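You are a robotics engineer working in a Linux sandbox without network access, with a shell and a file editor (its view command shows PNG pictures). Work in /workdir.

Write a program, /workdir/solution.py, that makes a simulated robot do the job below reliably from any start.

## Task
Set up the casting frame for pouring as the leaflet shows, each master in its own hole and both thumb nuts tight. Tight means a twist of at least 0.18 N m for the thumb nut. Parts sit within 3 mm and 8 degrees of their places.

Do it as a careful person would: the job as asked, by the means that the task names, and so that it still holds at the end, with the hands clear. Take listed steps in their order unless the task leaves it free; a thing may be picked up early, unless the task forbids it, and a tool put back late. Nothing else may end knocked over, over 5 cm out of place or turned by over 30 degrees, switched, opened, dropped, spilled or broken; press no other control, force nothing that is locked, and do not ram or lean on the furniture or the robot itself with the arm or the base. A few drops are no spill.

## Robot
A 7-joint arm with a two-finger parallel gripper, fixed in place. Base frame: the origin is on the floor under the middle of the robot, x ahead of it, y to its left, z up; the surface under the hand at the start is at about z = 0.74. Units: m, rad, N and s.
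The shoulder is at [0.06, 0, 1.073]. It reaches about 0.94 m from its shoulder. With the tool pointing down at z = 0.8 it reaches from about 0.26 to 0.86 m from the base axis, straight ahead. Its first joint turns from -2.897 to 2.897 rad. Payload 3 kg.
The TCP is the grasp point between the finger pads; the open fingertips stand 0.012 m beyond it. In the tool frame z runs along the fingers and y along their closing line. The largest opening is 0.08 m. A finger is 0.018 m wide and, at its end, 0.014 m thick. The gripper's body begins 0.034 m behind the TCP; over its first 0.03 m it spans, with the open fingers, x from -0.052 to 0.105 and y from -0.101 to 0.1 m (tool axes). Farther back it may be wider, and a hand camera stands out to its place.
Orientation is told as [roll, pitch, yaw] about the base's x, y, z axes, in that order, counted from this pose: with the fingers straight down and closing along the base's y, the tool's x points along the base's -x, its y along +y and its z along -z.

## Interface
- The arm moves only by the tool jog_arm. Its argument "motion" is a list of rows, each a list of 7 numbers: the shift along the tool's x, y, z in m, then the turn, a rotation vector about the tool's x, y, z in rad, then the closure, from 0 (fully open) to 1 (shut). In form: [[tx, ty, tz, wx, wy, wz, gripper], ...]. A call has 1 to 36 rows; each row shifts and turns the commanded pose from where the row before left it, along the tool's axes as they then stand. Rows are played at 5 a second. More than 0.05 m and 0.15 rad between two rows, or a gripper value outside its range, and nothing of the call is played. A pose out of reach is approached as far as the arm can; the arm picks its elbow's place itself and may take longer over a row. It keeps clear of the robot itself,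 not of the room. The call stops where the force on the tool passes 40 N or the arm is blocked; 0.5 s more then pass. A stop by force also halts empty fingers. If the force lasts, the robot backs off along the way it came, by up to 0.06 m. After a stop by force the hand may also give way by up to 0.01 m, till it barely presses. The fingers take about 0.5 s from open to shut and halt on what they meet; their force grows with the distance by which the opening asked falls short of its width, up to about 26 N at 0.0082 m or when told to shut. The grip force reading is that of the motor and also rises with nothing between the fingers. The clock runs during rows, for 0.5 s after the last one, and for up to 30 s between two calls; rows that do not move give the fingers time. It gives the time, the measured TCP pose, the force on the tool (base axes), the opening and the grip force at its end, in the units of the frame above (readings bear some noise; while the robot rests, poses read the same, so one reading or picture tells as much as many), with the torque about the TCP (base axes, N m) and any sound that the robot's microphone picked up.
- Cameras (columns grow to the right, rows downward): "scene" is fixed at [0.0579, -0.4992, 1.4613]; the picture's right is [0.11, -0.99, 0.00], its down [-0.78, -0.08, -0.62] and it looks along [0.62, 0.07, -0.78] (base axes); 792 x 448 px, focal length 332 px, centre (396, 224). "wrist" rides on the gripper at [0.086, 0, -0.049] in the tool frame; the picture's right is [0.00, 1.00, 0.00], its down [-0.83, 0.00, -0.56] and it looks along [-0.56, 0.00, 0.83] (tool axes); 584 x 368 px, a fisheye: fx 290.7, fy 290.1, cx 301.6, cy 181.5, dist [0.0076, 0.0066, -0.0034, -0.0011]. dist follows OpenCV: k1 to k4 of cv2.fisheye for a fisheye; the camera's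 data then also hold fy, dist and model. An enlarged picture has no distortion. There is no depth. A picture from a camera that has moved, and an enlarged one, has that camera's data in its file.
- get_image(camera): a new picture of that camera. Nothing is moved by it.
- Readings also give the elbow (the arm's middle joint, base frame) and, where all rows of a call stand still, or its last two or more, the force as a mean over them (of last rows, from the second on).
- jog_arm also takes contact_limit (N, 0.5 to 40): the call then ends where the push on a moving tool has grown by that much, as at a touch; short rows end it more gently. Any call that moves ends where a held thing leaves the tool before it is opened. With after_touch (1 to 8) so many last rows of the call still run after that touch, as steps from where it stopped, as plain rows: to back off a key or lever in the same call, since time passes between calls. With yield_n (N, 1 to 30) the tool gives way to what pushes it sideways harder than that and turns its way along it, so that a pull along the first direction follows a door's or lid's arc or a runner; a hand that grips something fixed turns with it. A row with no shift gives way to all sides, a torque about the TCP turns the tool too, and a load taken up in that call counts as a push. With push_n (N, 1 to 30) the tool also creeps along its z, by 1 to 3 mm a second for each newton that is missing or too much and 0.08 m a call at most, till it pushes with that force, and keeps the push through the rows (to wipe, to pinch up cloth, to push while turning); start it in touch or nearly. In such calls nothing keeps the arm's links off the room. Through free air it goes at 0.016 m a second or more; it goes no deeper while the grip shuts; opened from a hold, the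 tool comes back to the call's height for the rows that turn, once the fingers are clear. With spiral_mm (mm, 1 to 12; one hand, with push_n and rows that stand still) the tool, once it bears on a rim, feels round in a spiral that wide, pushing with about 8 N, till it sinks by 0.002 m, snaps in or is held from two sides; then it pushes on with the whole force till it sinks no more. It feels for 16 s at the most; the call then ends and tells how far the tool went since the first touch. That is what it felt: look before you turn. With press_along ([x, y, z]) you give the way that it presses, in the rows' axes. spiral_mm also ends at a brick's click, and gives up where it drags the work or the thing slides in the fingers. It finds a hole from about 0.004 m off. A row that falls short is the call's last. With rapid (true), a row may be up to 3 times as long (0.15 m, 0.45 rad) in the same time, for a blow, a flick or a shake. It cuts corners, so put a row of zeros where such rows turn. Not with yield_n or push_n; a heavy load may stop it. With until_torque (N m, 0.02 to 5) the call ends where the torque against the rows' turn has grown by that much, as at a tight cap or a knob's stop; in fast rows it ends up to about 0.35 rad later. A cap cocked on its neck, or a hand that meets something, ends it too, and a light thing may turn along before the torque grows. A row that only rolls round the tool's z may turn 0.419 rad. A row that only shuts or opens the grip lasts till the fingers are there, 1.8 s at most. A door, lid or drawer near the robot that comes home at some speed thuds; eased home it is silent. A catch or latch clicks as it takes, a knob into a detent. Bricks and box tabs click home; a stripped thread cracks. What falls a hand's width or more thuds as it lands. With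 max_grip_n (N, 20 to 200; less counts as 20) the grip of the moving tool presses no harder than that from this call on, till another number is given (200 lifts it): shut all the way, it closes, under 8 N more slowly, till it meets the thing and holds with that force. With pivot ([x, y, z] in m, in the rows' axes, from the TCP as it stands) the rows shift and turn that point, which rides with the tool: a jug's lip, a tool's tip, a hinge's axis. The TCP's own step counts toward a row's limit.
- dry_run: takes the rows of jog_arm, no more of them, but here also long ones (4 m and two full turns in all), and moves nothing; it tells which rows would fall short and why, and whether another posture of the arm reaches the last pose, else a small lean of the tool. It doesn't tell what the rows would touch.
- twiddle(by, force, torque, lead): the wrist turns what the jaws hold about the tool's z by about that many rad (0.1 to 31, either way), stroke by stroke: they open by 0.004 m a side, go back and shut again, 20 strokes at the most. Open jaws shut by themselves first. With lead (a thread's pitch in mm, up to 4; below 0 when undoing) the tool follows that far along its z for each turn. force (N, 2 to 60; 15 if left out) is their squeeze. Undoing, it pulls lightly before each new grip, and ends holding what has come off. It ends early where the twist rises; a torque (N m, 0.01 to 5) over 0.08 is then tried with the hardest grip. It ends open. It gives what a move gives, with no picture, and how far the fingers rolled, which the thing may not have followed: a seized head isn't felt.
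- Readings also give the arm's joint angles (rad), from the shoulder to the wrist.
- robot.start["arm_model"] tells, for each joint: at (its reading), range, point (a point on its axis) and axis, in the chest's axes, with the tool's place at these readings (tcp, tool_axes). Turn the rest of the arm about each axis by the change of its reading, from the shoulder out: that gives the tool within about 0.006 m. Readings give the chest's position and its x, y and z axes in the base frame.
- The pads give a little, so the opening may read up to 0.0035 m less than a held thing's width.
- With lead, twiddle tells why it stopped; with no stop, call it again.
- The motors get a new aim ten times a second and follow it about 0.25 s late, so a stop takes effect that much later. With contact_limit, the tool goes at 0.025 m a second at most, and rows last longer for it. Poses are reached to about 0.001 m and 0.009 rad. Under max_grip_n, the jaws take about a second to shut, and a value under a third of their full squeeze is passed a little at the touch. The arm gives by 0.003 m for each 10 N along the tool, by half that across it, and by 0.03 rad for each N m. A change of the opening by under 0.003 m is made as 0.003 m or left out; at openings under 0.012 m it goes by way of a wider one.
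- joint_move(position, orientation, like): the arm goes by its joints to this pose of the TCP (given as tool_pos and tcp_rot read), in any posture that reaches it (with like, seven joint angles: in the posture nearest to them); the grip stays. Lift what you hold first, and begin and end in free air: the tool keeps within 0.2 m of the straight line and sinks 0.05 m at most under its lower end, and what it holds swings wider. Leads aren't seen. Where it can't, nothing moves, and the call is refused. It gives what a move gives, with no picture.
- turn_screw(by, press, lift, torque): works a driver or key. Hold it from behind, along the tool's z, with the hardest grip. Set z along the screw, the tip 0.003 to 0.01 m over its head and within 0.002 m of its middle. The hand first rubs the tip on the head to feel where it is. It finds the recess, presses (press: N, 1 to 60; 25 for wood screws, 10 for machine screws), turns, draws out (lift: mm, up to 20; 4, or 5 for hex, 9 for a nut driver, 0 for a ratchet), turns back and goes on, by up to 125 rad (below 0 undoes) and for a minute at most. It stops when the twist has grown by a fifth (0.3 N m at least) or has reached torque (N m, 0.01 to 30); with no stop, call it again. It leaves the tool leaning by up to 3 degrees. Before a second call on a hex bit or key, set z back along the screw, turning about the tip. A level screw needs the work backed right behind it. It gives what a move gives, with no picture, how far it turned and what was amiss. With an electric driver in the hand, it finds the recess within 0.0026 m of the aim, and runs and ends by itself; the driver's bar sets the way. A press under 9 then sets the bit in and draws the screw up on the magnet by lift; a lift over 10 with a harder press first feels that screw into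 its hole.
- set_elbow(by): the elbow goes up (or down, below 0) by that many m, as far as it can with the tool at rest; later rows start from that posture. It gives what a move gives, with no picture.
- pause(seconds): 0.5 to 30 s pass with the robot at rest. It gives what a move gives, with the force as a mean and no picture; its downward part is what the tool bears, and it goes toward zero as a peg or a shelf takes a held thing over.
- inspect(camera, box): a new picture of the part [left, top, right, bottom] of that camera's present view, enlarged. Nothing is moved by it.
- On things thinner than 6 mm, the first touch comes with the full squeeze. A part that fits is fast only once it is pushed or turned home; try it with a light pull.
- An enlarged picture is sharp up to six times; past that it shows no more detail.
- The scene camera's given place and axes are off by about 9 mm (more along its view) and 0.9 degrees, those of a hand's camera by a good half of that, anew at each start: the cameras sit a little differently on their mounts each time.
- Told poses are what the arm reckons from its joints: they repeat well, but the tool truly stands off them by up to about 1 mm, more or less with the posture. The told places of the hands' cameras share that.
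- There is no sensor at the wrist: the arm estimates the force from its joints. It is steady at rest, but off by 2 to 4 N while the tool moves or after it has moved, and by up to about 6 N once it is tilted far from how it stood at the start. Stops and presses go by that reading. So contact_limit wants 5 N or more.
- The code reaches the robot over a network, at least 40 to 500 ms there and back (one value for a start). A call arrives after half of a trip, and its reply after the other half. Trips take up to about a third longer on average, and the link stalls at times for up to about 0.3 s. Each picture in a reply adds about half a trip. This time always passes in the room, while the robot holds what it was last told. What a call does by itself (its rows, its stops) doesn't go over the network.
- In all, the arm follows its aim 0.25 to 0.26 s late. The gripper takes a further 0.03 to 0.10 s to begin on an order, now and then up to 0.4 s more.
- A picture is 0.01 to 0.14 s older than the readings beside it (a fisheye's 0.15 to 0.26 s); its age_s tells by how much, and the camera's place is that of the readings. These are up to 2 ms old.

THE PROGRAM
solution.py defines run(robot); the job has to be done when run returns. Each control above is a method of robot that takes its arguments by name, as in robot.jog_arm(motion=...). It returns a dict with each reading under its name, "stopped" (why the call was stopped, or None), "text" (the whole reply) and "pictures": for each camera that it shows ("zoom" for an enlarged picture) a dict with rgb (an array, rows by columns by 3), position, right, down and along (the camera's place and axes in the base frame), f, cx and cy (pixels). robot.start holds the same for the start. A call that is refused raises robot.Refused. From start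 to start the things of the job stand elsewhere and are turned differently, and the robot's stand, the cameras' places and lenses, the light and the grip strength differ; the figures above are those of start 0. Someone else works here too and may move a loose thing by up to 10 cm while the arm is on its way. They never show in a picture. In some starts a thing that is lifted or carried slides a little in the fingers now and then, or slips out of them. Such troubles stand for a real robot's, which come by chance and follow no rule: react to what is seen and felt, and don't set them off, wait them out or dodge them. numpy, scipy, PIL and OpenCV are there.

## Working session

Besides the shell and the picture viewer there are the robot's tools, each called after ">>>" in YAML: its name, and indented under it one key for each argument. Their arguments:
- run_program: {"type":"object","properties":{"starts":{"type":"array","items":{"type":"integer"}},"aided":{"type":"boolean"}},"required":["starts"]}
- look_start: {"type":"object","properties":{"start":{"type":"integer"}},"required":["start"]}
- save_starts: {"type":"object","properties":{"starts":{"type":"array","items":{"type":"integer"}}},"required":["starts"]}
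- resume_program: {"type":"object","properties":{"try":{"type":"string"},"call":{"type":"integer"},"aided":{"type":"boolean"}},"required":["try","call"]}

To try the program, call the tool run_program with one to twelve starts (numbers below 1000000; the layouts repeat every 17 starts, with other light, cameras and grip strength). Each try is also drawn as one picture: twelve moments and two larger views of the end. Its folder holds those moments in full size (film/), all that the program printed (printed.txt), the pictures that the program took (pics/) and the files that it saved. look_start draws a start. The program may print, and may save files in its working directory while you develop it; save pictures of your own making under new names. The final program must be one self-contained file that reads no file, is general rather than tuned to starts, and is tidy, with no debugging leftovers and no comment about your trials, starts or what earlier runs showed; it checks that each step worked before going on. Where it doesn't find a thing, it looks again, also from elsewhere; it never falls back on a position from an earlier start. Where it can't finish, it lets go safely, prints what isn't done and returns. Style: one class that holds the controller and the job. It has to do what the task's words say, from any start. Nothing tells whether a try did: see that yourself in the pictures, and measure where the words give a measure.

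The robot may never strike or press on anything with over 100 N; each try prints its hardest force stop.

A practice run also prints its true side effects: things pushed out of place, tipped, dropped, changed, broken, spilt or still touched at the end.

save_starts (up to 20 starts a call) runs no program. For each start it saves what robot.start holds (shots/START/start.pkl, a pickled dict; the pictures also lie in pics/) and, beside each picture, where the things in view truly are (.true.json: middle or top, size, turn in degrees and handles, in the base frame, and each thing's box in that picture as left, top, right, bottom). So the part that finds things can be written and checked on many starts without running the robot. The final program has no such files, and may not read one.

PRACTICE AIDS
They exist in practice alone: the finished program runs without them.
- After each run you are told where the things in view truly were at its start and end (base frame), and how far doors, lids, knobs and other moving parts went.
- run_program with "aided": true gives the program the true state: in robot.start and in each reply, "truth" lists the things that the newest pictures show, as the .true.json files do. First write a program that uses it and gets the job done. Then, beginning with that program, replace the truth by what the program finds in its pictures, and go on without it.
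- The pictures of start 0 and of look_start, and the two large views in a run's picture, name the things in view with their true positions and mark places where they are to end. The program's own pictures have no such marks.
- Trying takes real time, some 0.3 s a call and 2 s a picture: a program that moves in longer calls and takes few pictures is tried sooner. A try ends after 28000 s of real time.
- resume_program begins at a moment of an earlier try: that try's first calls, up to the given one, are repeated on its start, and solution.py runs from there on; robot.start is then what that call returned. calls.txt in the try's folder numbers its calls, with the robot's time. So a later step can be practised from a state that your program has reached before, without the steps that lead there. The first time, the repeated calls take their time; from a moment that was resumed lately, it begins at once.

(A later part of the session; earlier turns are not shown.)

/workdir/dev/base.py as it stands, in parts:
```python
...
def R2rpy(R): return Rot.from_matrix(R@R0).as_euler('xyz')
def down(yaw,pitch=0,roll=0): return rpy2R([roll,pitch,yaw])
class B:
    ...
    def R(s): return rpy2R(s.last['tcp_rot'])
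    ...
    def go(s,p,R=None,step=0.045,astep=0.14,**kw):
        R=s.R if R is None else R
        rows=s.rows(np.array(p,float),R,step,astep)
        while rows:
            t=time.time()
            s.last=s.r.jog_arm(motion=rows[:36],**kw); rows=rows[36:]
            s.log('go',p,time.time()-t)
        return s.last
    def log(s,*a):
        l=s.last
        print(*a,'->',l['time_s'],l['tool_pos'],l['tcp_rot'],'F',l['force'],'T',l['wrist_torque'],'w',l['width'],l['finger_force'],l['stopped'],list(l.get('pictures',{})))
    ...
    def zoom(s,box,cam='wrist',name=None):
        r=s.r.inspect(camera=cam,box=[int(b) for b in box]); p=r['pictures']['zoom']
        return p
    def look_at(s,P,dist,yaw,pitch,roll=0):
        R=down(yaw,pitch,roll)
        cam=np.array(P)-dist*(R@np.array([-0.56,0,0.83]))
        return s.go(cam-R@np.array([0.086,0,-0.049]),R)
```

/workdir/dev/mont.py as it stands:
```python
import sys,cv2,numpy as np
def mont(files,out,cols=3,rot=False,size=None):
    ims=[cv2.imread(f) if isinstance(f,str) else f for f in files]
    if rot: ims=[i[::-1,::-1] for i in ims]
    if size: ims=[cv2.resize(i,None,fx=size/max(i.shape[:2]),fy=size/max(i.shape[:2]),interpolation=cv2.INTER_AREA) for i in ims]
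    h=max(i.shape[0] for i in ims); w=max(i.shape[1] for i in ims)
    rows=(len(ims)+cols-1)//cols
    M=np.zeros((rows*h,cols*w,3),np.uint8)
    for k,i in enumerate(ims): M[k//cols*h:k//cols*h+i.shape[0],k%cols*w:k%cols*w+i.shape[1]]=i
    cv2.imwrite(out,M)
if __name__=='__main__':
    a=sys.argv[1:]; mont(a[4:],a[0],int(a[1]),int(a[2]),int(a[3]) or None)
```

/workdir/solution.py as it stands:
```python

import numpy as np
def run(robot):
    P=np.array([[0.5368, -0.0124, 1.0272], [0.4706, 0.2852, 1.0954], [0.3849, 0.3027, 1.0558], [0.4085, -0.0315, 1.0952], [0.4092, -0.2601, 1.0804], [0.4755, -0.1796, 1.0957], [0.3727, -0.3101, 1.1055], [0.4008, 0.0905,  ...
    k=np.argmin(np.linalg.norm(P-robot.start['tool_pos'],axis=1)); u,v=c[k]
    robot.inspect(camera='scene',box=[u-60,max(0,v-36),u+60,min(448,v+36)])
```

View /workdir/m.png

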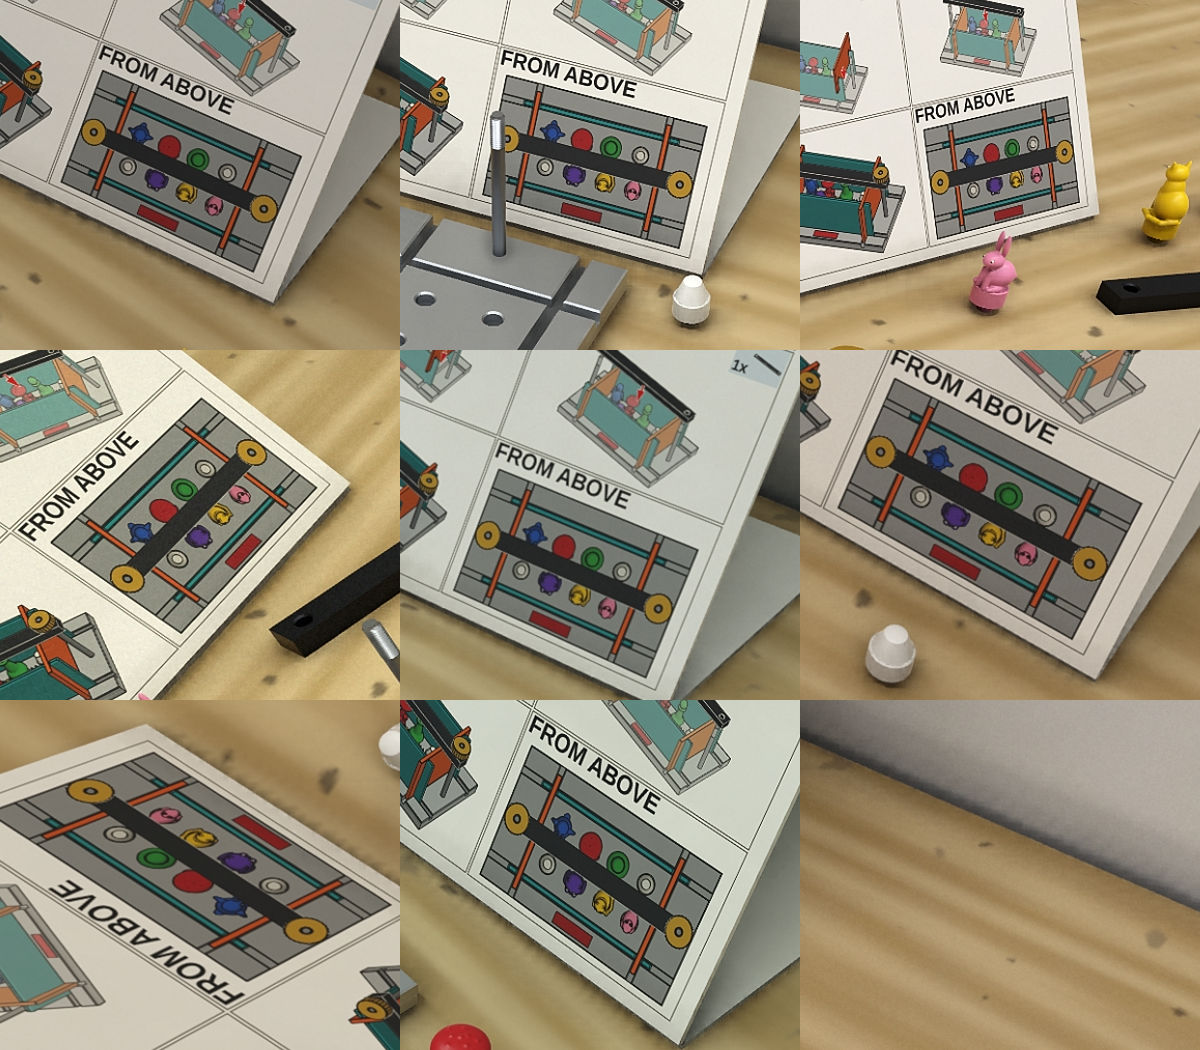

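```bash
cd /workdir
cat >> dev/base.py <<'EOF'
    def proj(s,cam,P):
        d=np.array(P)-cam['position']; x,y,z=d@cam['right'],d@cam['down'],d@cam['along']
        if cam.get('model')=='fisheye':
            r=np.hypot(x,y); th=np.arctan2(r,z); k=cam['dist']; td=th*(1+k[0]*th**2+k[1]*th**4+k[2]*th**6+k[3]*th**8)
            return np.array([cam['cx']+cam['f']*td*x/r,cam['cy']+cam['fy']*td*y/r])
        return np.array([cam['cx']+cam['f']*x/z,cam['cy']+cam['f']*y/z])
    def wcam(s):
        c=dict(s.r.start['pictures']['wrist']); R=s.R
        c.update(position=s.p+R@[0.086,0,-0.049],right=R@[0,1,0],down=R@[-0.8277,0,-0.5611],along=R@[-0.5611,0,0.8277]); return c
    def settle(s): s.last=s.r.jog_arm(motion=[[0,0,0,0,0,0,s.g]]*2)
    def save(s,pic,tag):
        s.n+=1
        d=dict(pic); d['read']={k:v for k,v in s.last.items() if k not in('pictures','text')}; d['tag']=tag
        pickle.dump(d,open(f'pic_{s.n:03d}_{tag}.pkl','wb'))
    def shot(s,tag,P=None,half=50,cam='wrist',box=None):
        t=time.time()
        if P is None and box is None: pic=s.r.get_image(camera=cam)['pictures'][cam]
        else:
            c=s.wcam() if cam=='wrist' else s.r.start['pictures']['scene']
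            H,W=c['rgb'].shape[:2]
            if box is None:
                u,v=s.proj(c,P); hx=half*(1 if cam=='wrist' else W/H)
                u=np.clip(u,hx,W-hx); v=np.clip(v,half,H-half); box=[u-hx,v-half,u+hx,v+half]
            pic=s.zoom(box,cam)
        s.save(pic,tag); s.tp=time.time()-t; return pic
    def jm(s,p,R,like=None):
        kw={} if like is None else {'like':list(map(float,like))}
        s.last=s.r.joint_move(position=[float(x) for x in p],orientation=[float(x) for x in R2rpy(R)],**kw); s.log('jm')
EOF
cat dev/base.py > solution.py; cat >> solution.py <<'EOF'
def run(robot):
    b=B(robot); b.log=lambda *a:None
    t0=time.time()
    P=[0.638,-0.043,0.752]
    for yaw,pitch,d in [(0,0,.3),(0.8,0.2,.28),(1.57,0.3,.26),(2.4,0.1,.28),(3.14,0.3,.26),(1.2,-0.1,.25),(-0.8,0.2,.28),(-1.57,0.3,.26),(0,0.55,.3)]:
        b.look_at(P,d,yaw,pitch); b.settle()
        b.shot('full'); b.shot('plate',box=[140,20,460,340])
        print(b.p,b.last['joint angles'],b.tp,time.time()-t0)
    b.go([0.5,-0.1,1.05],down(0))
    Q=np.array([0.42,-0.40,1.02])
    for yaw in [0,0.8,1.57,2.36,3.14]:
        b.go(Q,down(yaw)); b.settle(); b.shot('hand',Q+[0,0,0.07],90,'scene')
    for yaw,pitch,roll in [(0,0,0),(0,0.78,0),(1.57,0,0.78),(1.57,0,-0.6),(0,-0.6,0)]:
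        b.go(Q,down(yaw,pitch,roll)); b.settle(); b.shot('hand',Q-b.R[:,2]*0.07,90,'scene')
    print(time.time()-t0)
EOF
```

```text
(no output)
```

>>> run_program:
  starts: [0]

```text
start 0: the program ran to its end; ended at 70 s after 67 calls; force stops 0; side effects: none; picture: runs/007_start0/film.png
truly, at the start (base frame, m): casting plate middle [0.638, -0.043, 0.794], turned -88.0 degrees; locating cone middle [0.802, -0.122, 0.754], turned 135.0 degrees; owl master middle [0.618, -0.555, 0.77], turned 51.0 degrees; cat master middle [0.567, -0.214, 0.768], turned -113.0 degrees; rabbit master middle [0.501, -0.138, 0.767], turned 132.0 degrees; penguin master middle [0.784, -0.413, 0.767], turned -34.0 degrees; mushroom master middle [0.739, -0.293, 0.765], turned -140.0 degrees; pawn master middle [0.707, -0.37, 0.769], turned -22.0 degrees; locating cone middle [0.665, -0.511, 0.754], turned 177.0 degrees; long wall middle [0.657, 0.231, 0.782], turned -101.0 degrees; short wall middle [0.563, 0.25, 0.782], turned -101.0 degrees; long wall middle [0.704, 0.221, 0.782], turned -101.0 degrees; short wall middle [0.61, 0.24, 0.782], turned -101.0 degrees; clamp bar middle [0.457, -0.367, 0.746], turned 107.0 degrees; thumb nut middle [0.457, 0.14, 0.747], turned 84.0 degrees; thumb nut middle [0.802, -0.056, 0.747], turned 137.0 degrees
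truly, at the end (base frame, m): casting plate middle [0.638, -0.043, 0.794], turned -88.0 degrees; locating cone middle [0.802, -0.122, 0.754], turned 135.0 degrees; owl master middle [0.618, -0.555, 0.77], turned 51.0 degrees; cat master middle [0.567, -0.214, 0.768], turned -113.0 degrees; rabbit master middle [0.501, -0.138, 0.767], turned 132.0 degrees; penguin master middle [0.784, -0.413, 0.767], turned -34.0 degrees; mushroom master middle [0.739, -0.293, 0.765], turned -140.0 degrees; pawn master middle [0.707, -0.37, 0.769], turned -22.0 degrees; locating cone middle [0.665, -0.511, 0.754], turned 177.0 degrees; long wall middle [0.657, 0.231, 0.782], turned -101.0 degrees; short wall middle [0.563, 0.25, 0.782], turned -101.0 degrees; long wall middle [0.704, 0.221, 0.782], turned -101.0 degrees; short wall middle [0.61, 0.24, 0.782], turned -101.0 degrees; clamp bar middle [0.457, -0.367, 0.746], turned 107.0 degrees; thumb nut middle [0.457, 0.14, 0.747], turned 84.0 degrees; thumb nut middle [0.802, -0.056, 0.747], turned 137.0 degrees
[ 0.5558 -0.0432  0.9523] [-0.04, 0.023, -0.047, 2.379, 0.002, 0.74, -0.089] 0.6255111694335938 2.0809872150421143
[ 0.6154 -0.0663  0.9449] [-0.059, 0.255, -0.019, 2.056, -0.18, 0.969, -0.768] 0.6210348606109619 4.355594873428345
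[ 0.6379 -0.0508  0.9289] [-0.056, 0.283, 0.031, 2.093, -0.436, 0.805, -1.288] 0.5991072654724121 6.477471828460693
[ 0.6766 -0.078   0.9424] [-0.309, 0.34, 0.204, 1.988, -0.187, 0.749, -2.388] 0.6066312789916992 8.73949933052063
[ 0.646  -0.0434  0.9284] [-0.463, 0.241, 0.374, 2.288, -0.175, 0.333, -3.1] 0.6173090934753418 10.911283016204834
[ 0.6123 -0.1074  0.9041] [-0.307, 0.276, 0.098, 2.182, 0.115, 0.674, -1.497] 0.6884949207305908 13.859128952026367
[ 0.6151 -0.0193  0.9459] [0.005, 0.253, -0.08, 2.051, 0.187, 0.998, 0.609] 0.6218910217285156 16.752596139907837
[ 0.6372 -0.036   0.9286] [-0.002, 0.3, -0.131, 2.059, 0.436, 0.874, 1.143] 0.6023130416870117 18.90576720237732
[ 0.673  -0.0427  0.9664] [-0.073, 0.681, 0.019, 1.304, -0.037, 1.709, -0.047] 0.6321766376495361 21.636218786239624
40.47748351097107
```

```bash
cd /workdir; d=$(ls -d runs/*start0 | tail -1); ls $d $d/pics | head -70 | tr '\n' ' '; python3 dev/mont.py m.png 3 0 600 $(ls $d/pics/*zoom.png | tail -10 | head -9)
```

```text
runs/007_start0: calls.txt film film.png pic_001_full.pkl pic_002_plate.pkl pic_003_full.pkl pic_004_plate.pkl pic_005_full.pkl pic_006_plate.pkl pic_007_full.pkl pic_008_plate.pkl pic_009_full.pkl pic_010_plate.pkl pic_011_full.pkl pic_012_plate.pkl pic_013_full.pkl pic_014_plate.pkl pic_015_full.pkl pic_016_plate.pkl pic_017_full.pkl pic_018_plate.pkl pic_019_hand.pkl pic_020_hand.pkl pic_021_hand.pkl pic_022_hand.pkl pic_023_hand.pkl pic_024_hand.pkl pic_025_hand.pkl pic_026_hand.pkl pic_027_hand.pkl pic_028_hand.pkl pics printed.txt solution.py  runs/007_start0/pics: 000_scene.json 000_scene.png 000_wrist.json 000_wrist.png 003_wrist.json 003_wrist.png 004_zoom.json 004_zoom.png 007_wrist.json 007_wrist.png 008_zoom.json 008_zoom.png 012_wrist.json 012_wrist.png 013_zoom.json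 013_zoom.png 017_wrist.json 017_wrist.png 018_zoom.json 018_zoom.png 021_wrist.json 021_wrist.png 022_zoom.json 022_zoom.png 026_wrist.json 026_wrist.png 027_zoom.json 027_zoom.png 031_wrist.json 031_wrist.png 032_zoom.json 032_zoom.png 035_wrist.json 
```

View /workdir/m.png

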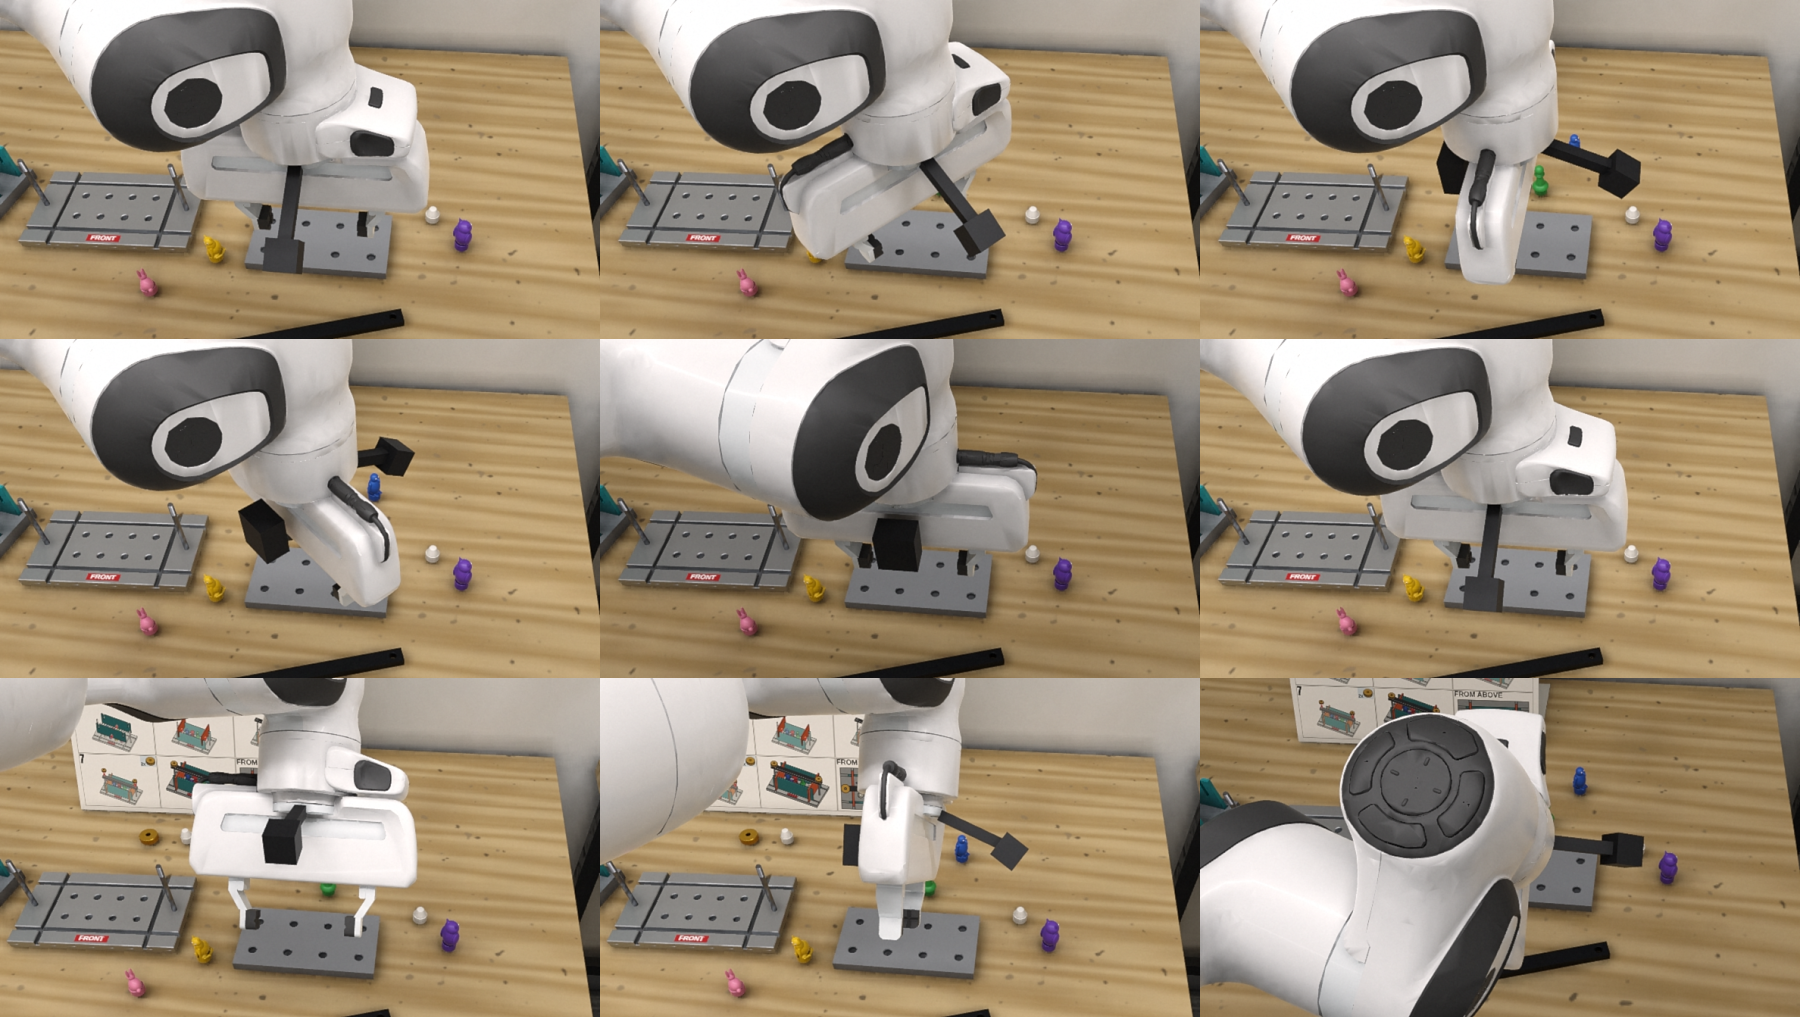

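```bash
cd /workdir; d=runs/007_start0; python3 dev/mont.py m.png 3 0 0 $(ls $d/pics/*zoom.png | head -6); python3 - <<'EOF'
import pickle
p=pickle.load(open('runs/007_start0/pic_002_plate.pkl','rb')); print({k:v for k,v in p.items() if k not in('rgb','read')})
p=pickle.load(open('runs/007_start0/pic_001_full.pkl','rb')); print({k:v for k,v in p.items() if k not in('rgb',)})
EOF
```

```text
{'position': array([ 0.4708, -0.0431,  1.001 ]), 'right': array([ 3.e-04,  1.e+00, -7.e-04]), 'down': array([8.275e-01, 2.000e-04, 5.615e-01]), 'along': array([ 0.5615, -0.0009, -0.8275]), 'f': 420.4, 'cx': 295.5, 'cy': 295.3, 'age_s': 0.23, 'tag': 'plate'}
{'position': array([ 0.4708, -0.0431,  1.001 ]), 'right': array([ 3.e-04,  1.e+00, -7.e-04]), 'down': array([8.275e-01, 2.000e-04, 5.616e-01]), 'along': array([ 0.5616, -0.0009, -0.8275]), 'f': 290.7, 'cx': 301.6, 'cy': 181.5, 'fy': 290.1, 'dist': array([ 0.0076,  0.0066, -0.0034, -0.0011]), 'model': 'fisheye', 'age_s': 0.24, 'read': {'stopped': None, 'time_s': 1.9, 'tool_pos': [0.5558, -0.0432, 0.9523], 'tcp_rot': [0.0, 0.0, 0.0], 'force': [-0.9, 1.1, -0.2], 'mean force': [-0.9, 1.16, -0.13], 'wrist_torque': [0.01, -0.07, -0.05], 'width': 0.0801, 'finger_force': 0.0, 'joint angles': [-0.04, 0.023, -0.047, 2.379, 0.002, 0.74, -0.089], 'elbow': [0.1493, -0.0071, 1.3868], "joints allow a turn about the tool's z of": [2.094, -3.491], 'chest position': [0.0001, 0.0, 1.073], 'chest axes': [[1.0, 0.0, 0.0], [0.0, 1.0, 0.0], [0.0, 0.0, 1.0]]}, 'tag': 'full'}
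```

View /workdir/m.png

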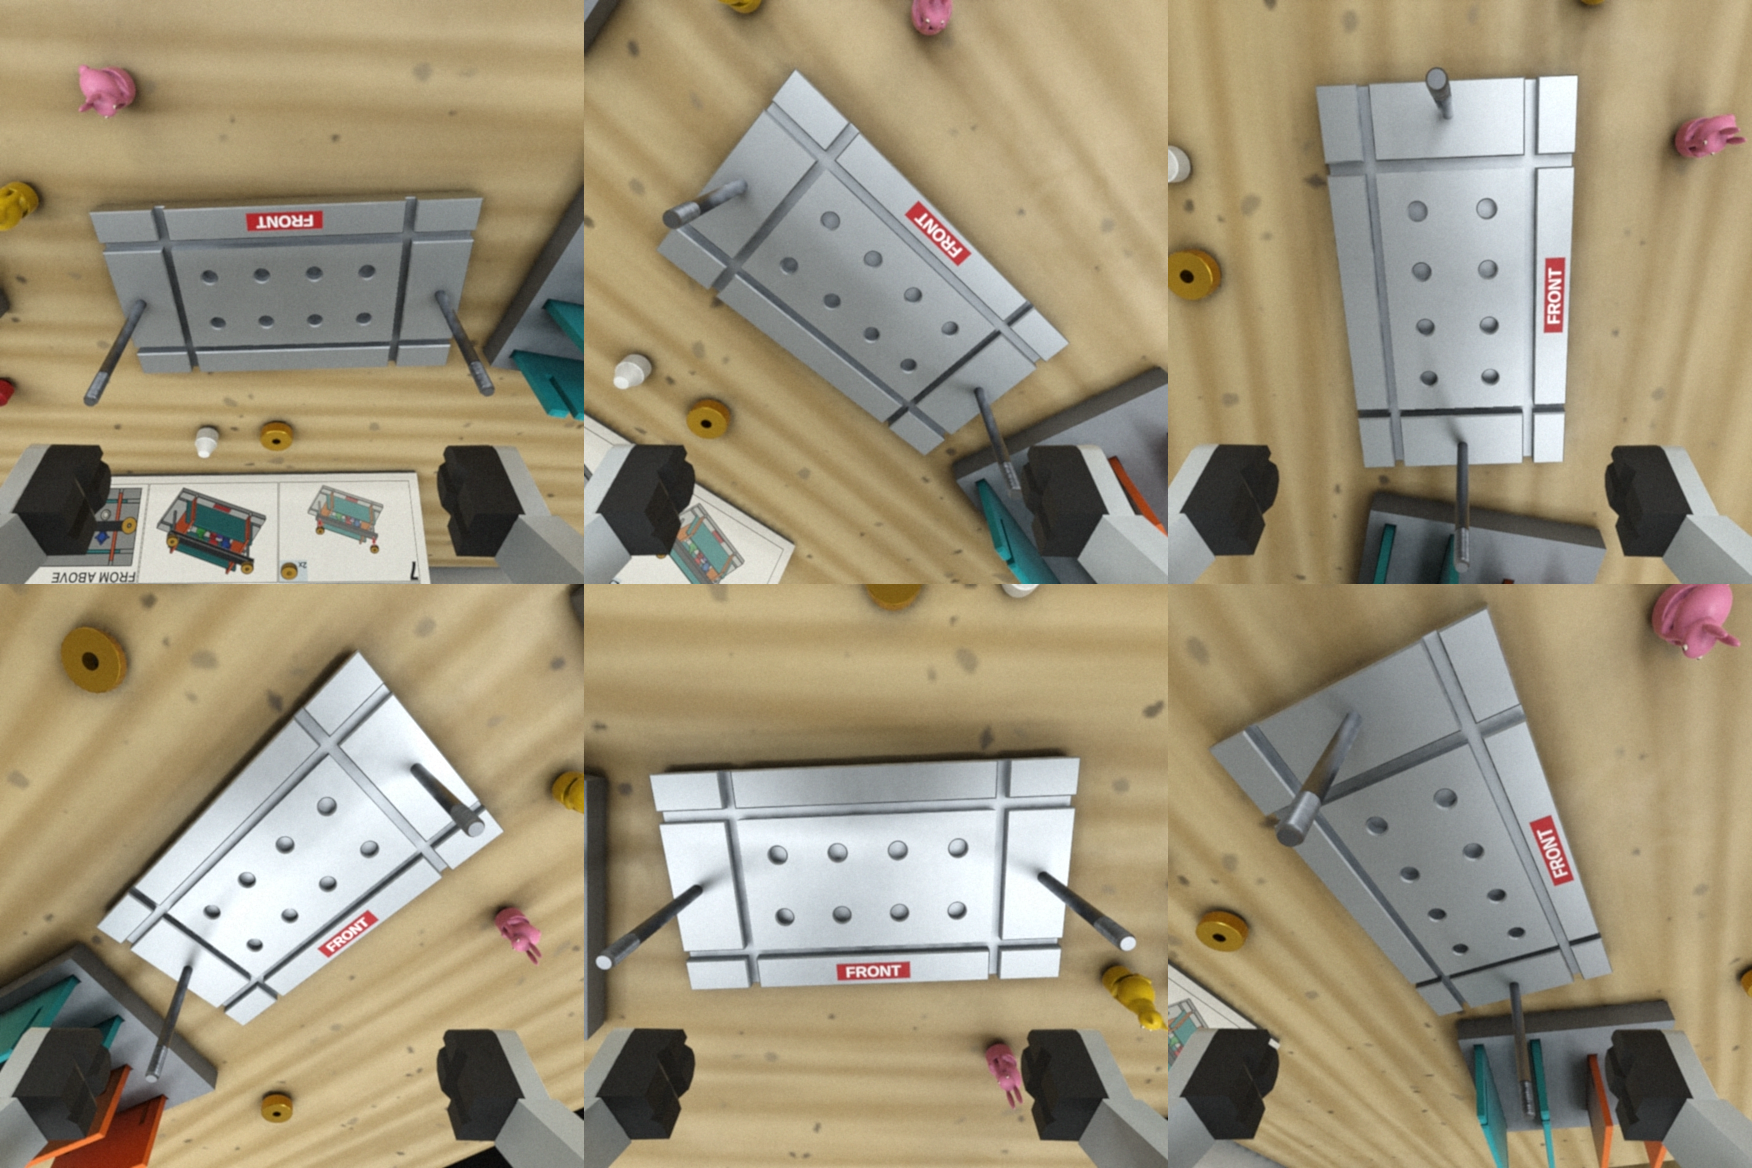

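```bash
cd /workdir; cat > dev/vis.py <<'EOF'
import numpy as np, cv2, pickle, glob
from scipy.spatial.transform import Rotation as Rot
from scipy.optimize import least_squares
TZ=0.74
def load(f):
    p=pickle.load(open(f,'rb')); return prep(p)
def prep(p):
    A=np.array([p['right'],p['down'],p['along']]).T
    U,_,V=np.linalg.svd(A); p['A']=U@V; p['o']=np.array(p['position'],float); return p
def frame(p,d=None):
    if d is None: return p['A'],p['o']
    return p['A']@Rot.from_rotvec(d[3:6]).as_matrix(),p['o']+p['A']@d[:3]
def proj(p,P,d=None):
    A,o=frame(p,d); q=(np.asarray(P)-o)@A; x,y,z=q[...,0],q[...,1],q[...,2]
    fs=1+(d[6] if d is not None and len(d)>6 else 0)
    if 'dist' in p:
        r=np.hypot(x,y)+1e-12; th=np.arctan2(r,z); k=p['dist']; t2=th*th
        s=fs*th*(1+t2*(k[0]+t2*(k[1]+t2*(k[2]+t2*k[3]))))/r
        return np.stack([p['cx']+p['f']*s*x,p['cy']+p['fy']*s*y],-1)
    z=np.maximum(z,1e-4)
    return np.stack([p['cx']+fs*p['f']*x/z,p['cy']+fs*p['f']*y/z],-1)
def rays(p,uv,d=None):
    A,o=frame(p,d); uv=np.asarray(uv,float)
    fs=1+(d[6] if d is not None and len(d)>6 else 0)
    x=(uv[...,0]-p['cx'])/p['f']/fs; y=(uv[...,1]-p['cy'])/p.get('fy',p['f'])/fs
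    if 'dist' in p:
        rd=np.hypot(x,y)+1e-12; th=rd.copy(); k=p['dist']
        for _ in range(6): t2=th*th; th=rd/(1+t2*(k[0]+t2*(k[1]+t2*(k[2]+t2*k[3]))))
        v=np.stack([np.sin(th)*x/rd,np.sin(th)*y/rd,np.cos(th)],-1)
    else:
        v=np.stack([x,y,np.ones_like(x)],-1); v/=np.linalg.norm(v,axis=-1,keepdims=True)
    return o,v@A.T
def onplane(p,uv,z,d=None):
    o,v=rays(p,uv,d); return o+v*((z-o[2])/v[...,2])[...,None]
def rect(p,x0,y0,nx,ny,res,z,d=None,yaw=0):
    X,Y=np.meshgrid(np.arange(nx)*res,np.arange(ny)*res)
    c,s=np.cos(yaw),np.sin(yaw)
    P=np.stack([x0+c*X-s*Y,y0+s*X+c*Y,np.full_like(X,z)],-1)
    uv=proj(p,P,d).astype(np.float32)
    return cv2.remap(p['rgb'],uv[...,0],uv[...,1],cv2.INTER_CUBIC),uv
def show(f,rgb): cv2.imwrite(f,np.ascontiguousarray(rgb[...,::-1]))
def woodmask(rgb):
    f=cv2.GaussianBlur(rgb,(0,0),1.5).astype(np.float32)+1
    a=np.log(f[...,0]/f[...,1]); b=np.log(f[...,1]/f[...,2])
    ok=(a>0.02)&(a<0.4)&(b>0.12)&(b<0.95)&(f[...,1]>40)
    return ok
def matches(pics,d,c,half=0.25,res=0.0006,search=14,z=TZ,win=14):
    n=int(2*half/res); ims=[]
    for p in pics:
        im,uv=rect(p,c[0]-half,c[1]-half,n,n,res,z,d)
        ok=cv2.erode(woodmask(im).astype(np.uint8),np.ones((2*win+3,2*win+3)))>0
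        g=np.log(im.astype(np.float32).sum(2)+10); g=cv2.GaussianBlur(g,(0,0),1.5)-cv2.GaussianBlur(g,(0,0),5)
        ims.append((g,ok,uv))
    out=[]
    for i,(g,ok,uv) in enumerate(ims):
        m=ok.astype(np.uint8); e=win+search+1; m[:e]=0;m[-e:]=0;m[:,:e]=0;m[:,-e:]=0
        pts=cv2.goodFeaturesToTrack(g,60,0.05,15,mask=m,blockSize=11)
        if pts is None: continue
        for u,v in pts[:,0].astype(int):
            t=g[v-win:v+win+1,u-win:u+win+1]
            for j,(g2,ok2,uv2) in enumerate(ims):
                if j==i or not ok2[v,u]: continue
                r=cv2.matchTemplate(g2[v-win-search:v+win+search+1,u-win-search:u+win+search+1],t,cv2.TM_CCOEFF_NORMED)
                _,mx,_,(a,b)=cv2.minMaxLoc(r)
                if mx<0.8 or min(a,b)==0 or max(a,b)==2*search: continue
                w=r[b-1:b+2,a-1:a+2]; gr=np.array([w[1,2]-w[1,0],w[2,1]-w[0,1]])/2
                h=(w[2,2]+w[0,0]-w[0,2]-w[2,0])/4
                H=np.array([[w[1,2]+w[1,0]-2*w[1,1],h],[h,w[2,1]+w[0,1]-2*w[1,1]]])
                if np.linalg.eigvalsh(H)[1]>-0.01: continue
                s=np.array([a,b])-search-np.linalg.solve(H,gr)
                P2=np.array([c[0]-half+(u+s[0])*res,c[1]-half+(v+s[1])*res,z])
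                out.append((i,j,*uv[v,u],*proj(pics[j],P2,d)))
    return np.array(out)
def solve(pics,M,d,z=TZ,freez=False,freef=False):
    def res(x,raw=False):
        dd=np.r_[x[:6],x[7] if freef else 0]; zz=x[6] if freez else z
        A=np.zeros((len(M),3));Bm=A.copy()
        for k,p in enumerate(pics):
            s=M[:,0]==k; A[s]=onplane(p,M[s,2:4],zz,dd)
            s=M[:,1]==k; Bm[s]=onplane(p,M[s,4:6],zz,dd)
        r=(A-Bm)[:,:2]
        return r if raw else np.r_[r.ravel()/3e-4,x[:3]/0.01,x[3:6]/0.02,(x[6]-z)/0.01,x[7]/0.02]
    r=least_squares(res,np.r_[d[:6],z,0],loss='soft_l1',x_scale=1e-3)
    return r.x,res(r.x,True)
EOF
cat > dev/t1.py <<'EOF'
from vis import *
import time
np.set_printoptions(precision=2,suppress=True,linewidth=150)
for tag in ['plate','full']:
    pics=[load(f) for f in sorted(glob.glob(f'../runs/007_start0/pic*{tag}.pkl'))]
    d=np.zeros(6)
    for it,(res,search) in enumerate([(0.001,20),(0.0006,6),(0.0006,4)]):
        t=time.time();M=matches(pics,d,[0.638,-0.043],res=res,search=search)
        x,r=solve(pics,M,d); d=x[:6]
        print(tag,len(M),x*1e3,np.median(np.linalg.norm(r,axis=1))*1e3,time.time()-t)
    for fz,ff in [(1,0),(0,1),(1,1)]:
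        x,r=solve(pics,M,d,freez=fz,freef=ff);print(x*1e3,np.median(np.linalg.norm(r,axis=1))*1e3)
    x,r=solve(pics,M,d)
    for k in range(len(pics)): print(k,(M[:,0]==k).sum(),np.median(r[M[:,0]==k],0)*1e3,end='; ')
    print()
    np.save(f'd007_{tag}.npy',d)
EOF
cd dev; python3 t1.py
```

```text
plate 554 [  6.09  -2.81  -0.15  -5.52  -2.76  -0.58 740.     0.  ] 0.3100824961323872 0.39519810676574707
plate 961 [  6.1   -2.78  -0.56  -5.47  -2.87  -0.28 740.     0.  ] 0.29086861502120254 0.8657660484313965
plate 985 [  6.12  -2.78  -0.43  -5.46  -2.95  -0.31 740.     0.  ] 0.295881686599392 0.8148269653320312
[  6.12  -2.77  -0.43  -5.46  -2.95  -0.31 740.02   0.  ] 0.2973845092625475
[  6.1   -3.    -0.97  -6.24  -2.92  -0.54 740.     4.5 ] 0.2934234582762344
[  6.1   -3.05  -1.    -6.31  -2.91  -0.55 739.93   4.88] 0.290681811764878
0 90 [ 0.05 -0.1 ]; 1 104 [-0.29  0.15]; 2 109 [0.06 0.09]; 3 122 [0.11 0.  ]; 4 100 [-0.11  0.12]; 5 121 [ 0.09 -0.12]; 6 108 [ 0.25 -0.02]; 7 99 [-0.01 -0.08]; 8 132 [-0.19  0.05]; 
full 729 [  6.25  -2.6   -0.31  -6.21  -1.95  -1.75 740.     0.  ] 0.3993640293252789 0.4398033618927002
full 1372 [  6.19  -2.49  -0.02  -5.78  -1.83  -1.71 740.     0.  ] 0.39708745329050177 1.290417194366455
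full 1374 [  6.2   -2.5   -0.05  -5.78  -1.87  -1.53 740.     0.  ] 0.39522368035855626 1.106658935546875
[  6.21  -2.52  -0.04  -5.8   -1.88  -1.51 739.94   0.  ] 0.3955585015081792
[  6.26  -2.77  -1.39  -6.75  -2.14  -1.34 740.     7.02] 0.37855880066040437
[  6.28  -2.92  -1.58  -6.97  -2.2   -1.24 739.78   8.17] 0.3786825599567205
0 130 [ 0.15 -0.16]; 1 172 [-0.24  0.11]; 2 150 [0.07 0.16]; 3 146 [0.06 0.05]; 4 140 [-0.11  0.08]; 5 147 [ 0.06 -0.19]; 6 174 [ 0.18 -0.04]; 7 156 [ 0.1  -0.05]; 8 159 [-0.16  0.01]; 
```

```bash
cd /workdir; cat >> dev/base.py <<'EOF'
    def fk(s,Q):
        m=s.r.start['arm_model']; Q=np.atleast_2d(Q); n=len(Q)
        R=np.tile(np.eye(3),(n,1,1)); t=np.zeros((n,3)); ax=[];pt=[]
        for j in range(7):
            a=np.array(m['axis'][j]);a=a/np.linalg.norm(a); p=np.array(m['point'][j])
            ax.append(R@a); pt.append(R@p+t)
            Rj=Rot.from_rotvec((Q[:,j]-m['at'][j])[:,None]*a).as_matrix()
            t=t+np.einsum('nij,nj->ni',R,p-Rj@p); R=R@Rj
        c=np.array(s.r.start['chest position'])
        return R@np.array(m['tcp'])+t+c,R@np.array(m['tool_axes']).T,np.stack(ax,1),np.stack(pt,1)+c
    def ik(s,p,R,q0,margin=0.08):
        rg=np.array(s.r.start['arm_model']['range']); Q=np.atleast_2d(q0).copy()
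        for it in range(60):
            P,Rr,ax,pt=s.fk(Q)
            e=np.c_[p-P,0.3*Rot.from_matrix(R@Rr.transpose(0,2,1)).as_rotvec()]
            J=np.concatenate([np.cross(ax,P[:,None]-pt),0.3*ax],2).transpose(0,2,1)
            dq=np.einsum('nji,nj->ni',J,np.linalg.solve(J@J.transpose(0,2,1)+1e-4*np.eye(6),e[...,None])[...,0])
            dq*=np.minimum(1,0.3/np.abs(dq).max(1,keepdims=True).clip(1e-9))
            Q=np.clip(Q+dq,rg[:,0]+margin,rg[:,1]-margin)
        return Q,np.linalg.norm(e,axis=1)
    def posture(s,p,R):
        az=np.arctan2(p[1],p[0])
        seeds=np.array([[az,0.3,0,2.0,q5,0.8,q7] for q5 in(-1.5,0,1.5) for q7 in(-3,-1.5,0,1.5)])
        Q,e=s.ik(p,R,seeds); ok=e<1e-3
        if not ok.any(): return None
        c=np.abs(Q[:,2])+0.3*np.abs(Q[:,4])+0.1*np.abs(Q[:,6]+0.78)+100*~ok
        return Q[np.argmin(c)]
    def view_pose(s,P,dist,yaw,pitch):
        R=down(yaw,pitch); cam=np.array(P)-dist*(R@np.array([-0.56,0,0.83]))
        return cam-R@np.array([0.086,0,-0.049]),R
    def visit(s,p,R,zs=1.0):
        hi=np.array([p[0],p[1],max(p[2],zs)])
        q=s.posture(p,R)
        if q is None: return False
        Q,e=s.ik(hi,R,q)
        if e[0]>1e-3: return False
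        if s.p[2]<zs-0.01: s.go([*s.p[:2],zs])
        try: s.jm(hi,R,Q[0])
        except s.r.Refused as e: print('refused',e); return False
        s.go(p,R); s.settle(); return np.linalg.norm(s.p-p)<0.02
EOF
cat dev/base.py > solution.py; cat >> solution.py <<'EOF'
def run(robot):
    b=B(robot); b.log=lambda *a:None
    t0=time.time()
    T={}
    for t in robot.start['truth']['things'] if isinstance(robot.start['truth'],dict) else robot.start['truth']:
        T.setdefault(t['name'].split()[0] if 'master' in t['name'] else t['name'].split()[-1],[]).append(t)
    pickle.dump(robot.start['truth'],open('truth.pkl','wb'))
    P=np.array(T['plate'][0]['centre']); P[2]=0.752
    for yaw,pitch,d in [(0,0,.3),(0.8,0.2,.28),(1.57,0.3,.26),(2.4,0.1,.28),(3.14,0.3,.26),(1.2,-0.1,.25),(-0.8,0.2,.28),(-1.57,0.3,.26),(0,0.55,.3)]:
        b.look_at(P,d,yaw,pitch); b.settle(); b.shot('plate',box=[140,20,460,340])
    b.go(b.p+[0,0,0.06])
    for name in ['rabbit','cat','owl','penguin','mushroom','pawn','cone']:
        t=min(T[name],key=lambda t:np.hypot(*t['centre'][:2])); P=np.array(t['centre'])
        az=np.arctan2(P[1],P[0]); k=0
        views=[(y,p) for y,p in [(0,-0.6),(0.6,-0.65),(-0.6,-0.65),(1.1,-0.5),(-1.1,-0.5),(1.6,-0.3),(-1.6,-0.3),(2.3,0.0),(3.14,0.1),(-2.3,0.0),(0,0),(0.8,0),(-0.8,0),(0,0.55)]]
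        if name in('pawn','cone'): views=views[:2]+views[-2:]
        for yaw,pitch in views:
            p,R=b.view_pose(P,0.2,az+yaw,pitch)
            cam=p+R@[0.086,0,-0.049]
            if max(p[0],cam[0])>0.8 or (cam[2]<0.9 and np.linalg.norm(cam[:2]-T['plate'][0]['centre'][:2])<0.15): continue
            if b.visit(p,R,0.98): b.shot(name,P,56); k+=1
        print(name,k,time.time()-t0)
EOF
```

```text
(no output)
```

>>> run_program:
  starts: [12]
  aided: true

```text
start 12: the program ran to its end; ended at 433 s after 312 calls; force stops 0; side effects: none; picture: runs/008_start12/film.png
truly, at the start (base frame, m): casting plate middle [0.646, -0.008, 0.794], turned -82.0 degrees; locating cone middle [0.531, -0.169, 0.754], turned 23.0 degrees; owl master middle [0.443, -0.327, 0.77], turned 7.0 degrees; cat master middle [0.822, -0.237, 0.768], turned -14.0 degrees; rabbit master middle [0.753, -0.292, 0.767], turned -142.0 degrees; penguin master middle [0.499, -0.079, 0.767], turned 81.0 degrees; mushroom master middle [0.468, -0.25, 0.765], turned -37.0 degrees; pawn master middle [0.451, -0.377, 0.769], turned 140.0 degrees; locating cone middle [0.826, -0.073, 0.754], turned -94.0 degrees; long wall middle [0.623, 0.287, 0.782], turned -58.0 degrees; short wall middle [0.542, 0.236, 0.782], turned -58.0 degrees; long wall middle [0.663, 0.313, 0.782], turned -58.0 degrees; short wall middle [0.582, 0.262, 0.782], turned -58.0 degrees; clamp bar middle [0.847, -0.33, 0.746], turned -6.0 degrees; thumb nut middle [0.817, 0.06, 0.747], turned 153.0 degrees; thumb nut middle [0.711, -0.207, 0.747], turned 69.0 degrees
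truly, at the end (base frame, m): casting plate middle [0.646, -0.008, 0.794], turned -82.0 degrees; locating cone middle [0.531, -0.169, 0.754], turned 23.0 degrees; owl master middle [0.443, -0.327, 0.77], turned 7.0 degrees; cat master middle [0.822, -0.237, 0.768], turned -14.0 degrees; rabbit master middle [0.753, -0.292, 0.767], turned -142.0 degrees; penguin master middle [0.499, -0.079, 0.767], turned 81.0 degrees; mushroom master middle [0.468, -0.25, 0.765], turned -37.0 degrees; pawn master middle [0.451, -0.377, 0.769], turned 140.0 degrees; locating cone middle [0.826, -0.073, 0.754], turned -94.0 degrees; long wall middle [0.623, 0.287, 0.782], turned -58.0 degrees; short wall middle [0.542, 0.236, 0.782], turned -58.0 degrees; long wall middle [0.663, 0.313, 0.782], turned -58.0 degrees; short wall middle [0.582, 0.262, 0.782], turned -58.0 degrees; clamp bar middle [0.847, -0.33, 0.746], turned -6.0 degrees; thumb nut middle [0.817, 0.06, 0.747], turned 153.0 degrees; thumb nut middle [0.711, -0.207, 0.747], turned 69.0 degrees
rabbit 8 40.043742418289185
cat 5 54.58199334144592
owl 14 105.33185172080994
penguin 11 142.41459488868713
mushroom 11 180.07828211784363
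pawn 4 194.4212806224823
cone 4 209.89784383773804
```

```bash
cd /workdir/dev; cat > m1.py <<'EOF'
from vis import *
from mont import mont
import sys
ims=[]
for pat in sys.argv[3:]:
    for f in sorted(glob.glob(pat)):
        ims.append(load(f)['rgb'][::-1,::-1,::-1])
mont([i[40:-40,112:-112] for i in ims],'../m.png',int(sys.argv[1]),size=int(sys.argv[2]))
EOF
python3 m1.py 7 380 '../runs/008_start12/pic*owl.pkl' '../runs/008_start12/pic*penguin.pkl' '../runs/008_start12/pic_05[89]*pawn.pkl' '../runs/008_start12/pic_063*cone.pkl'
```

```text
(no output)
```

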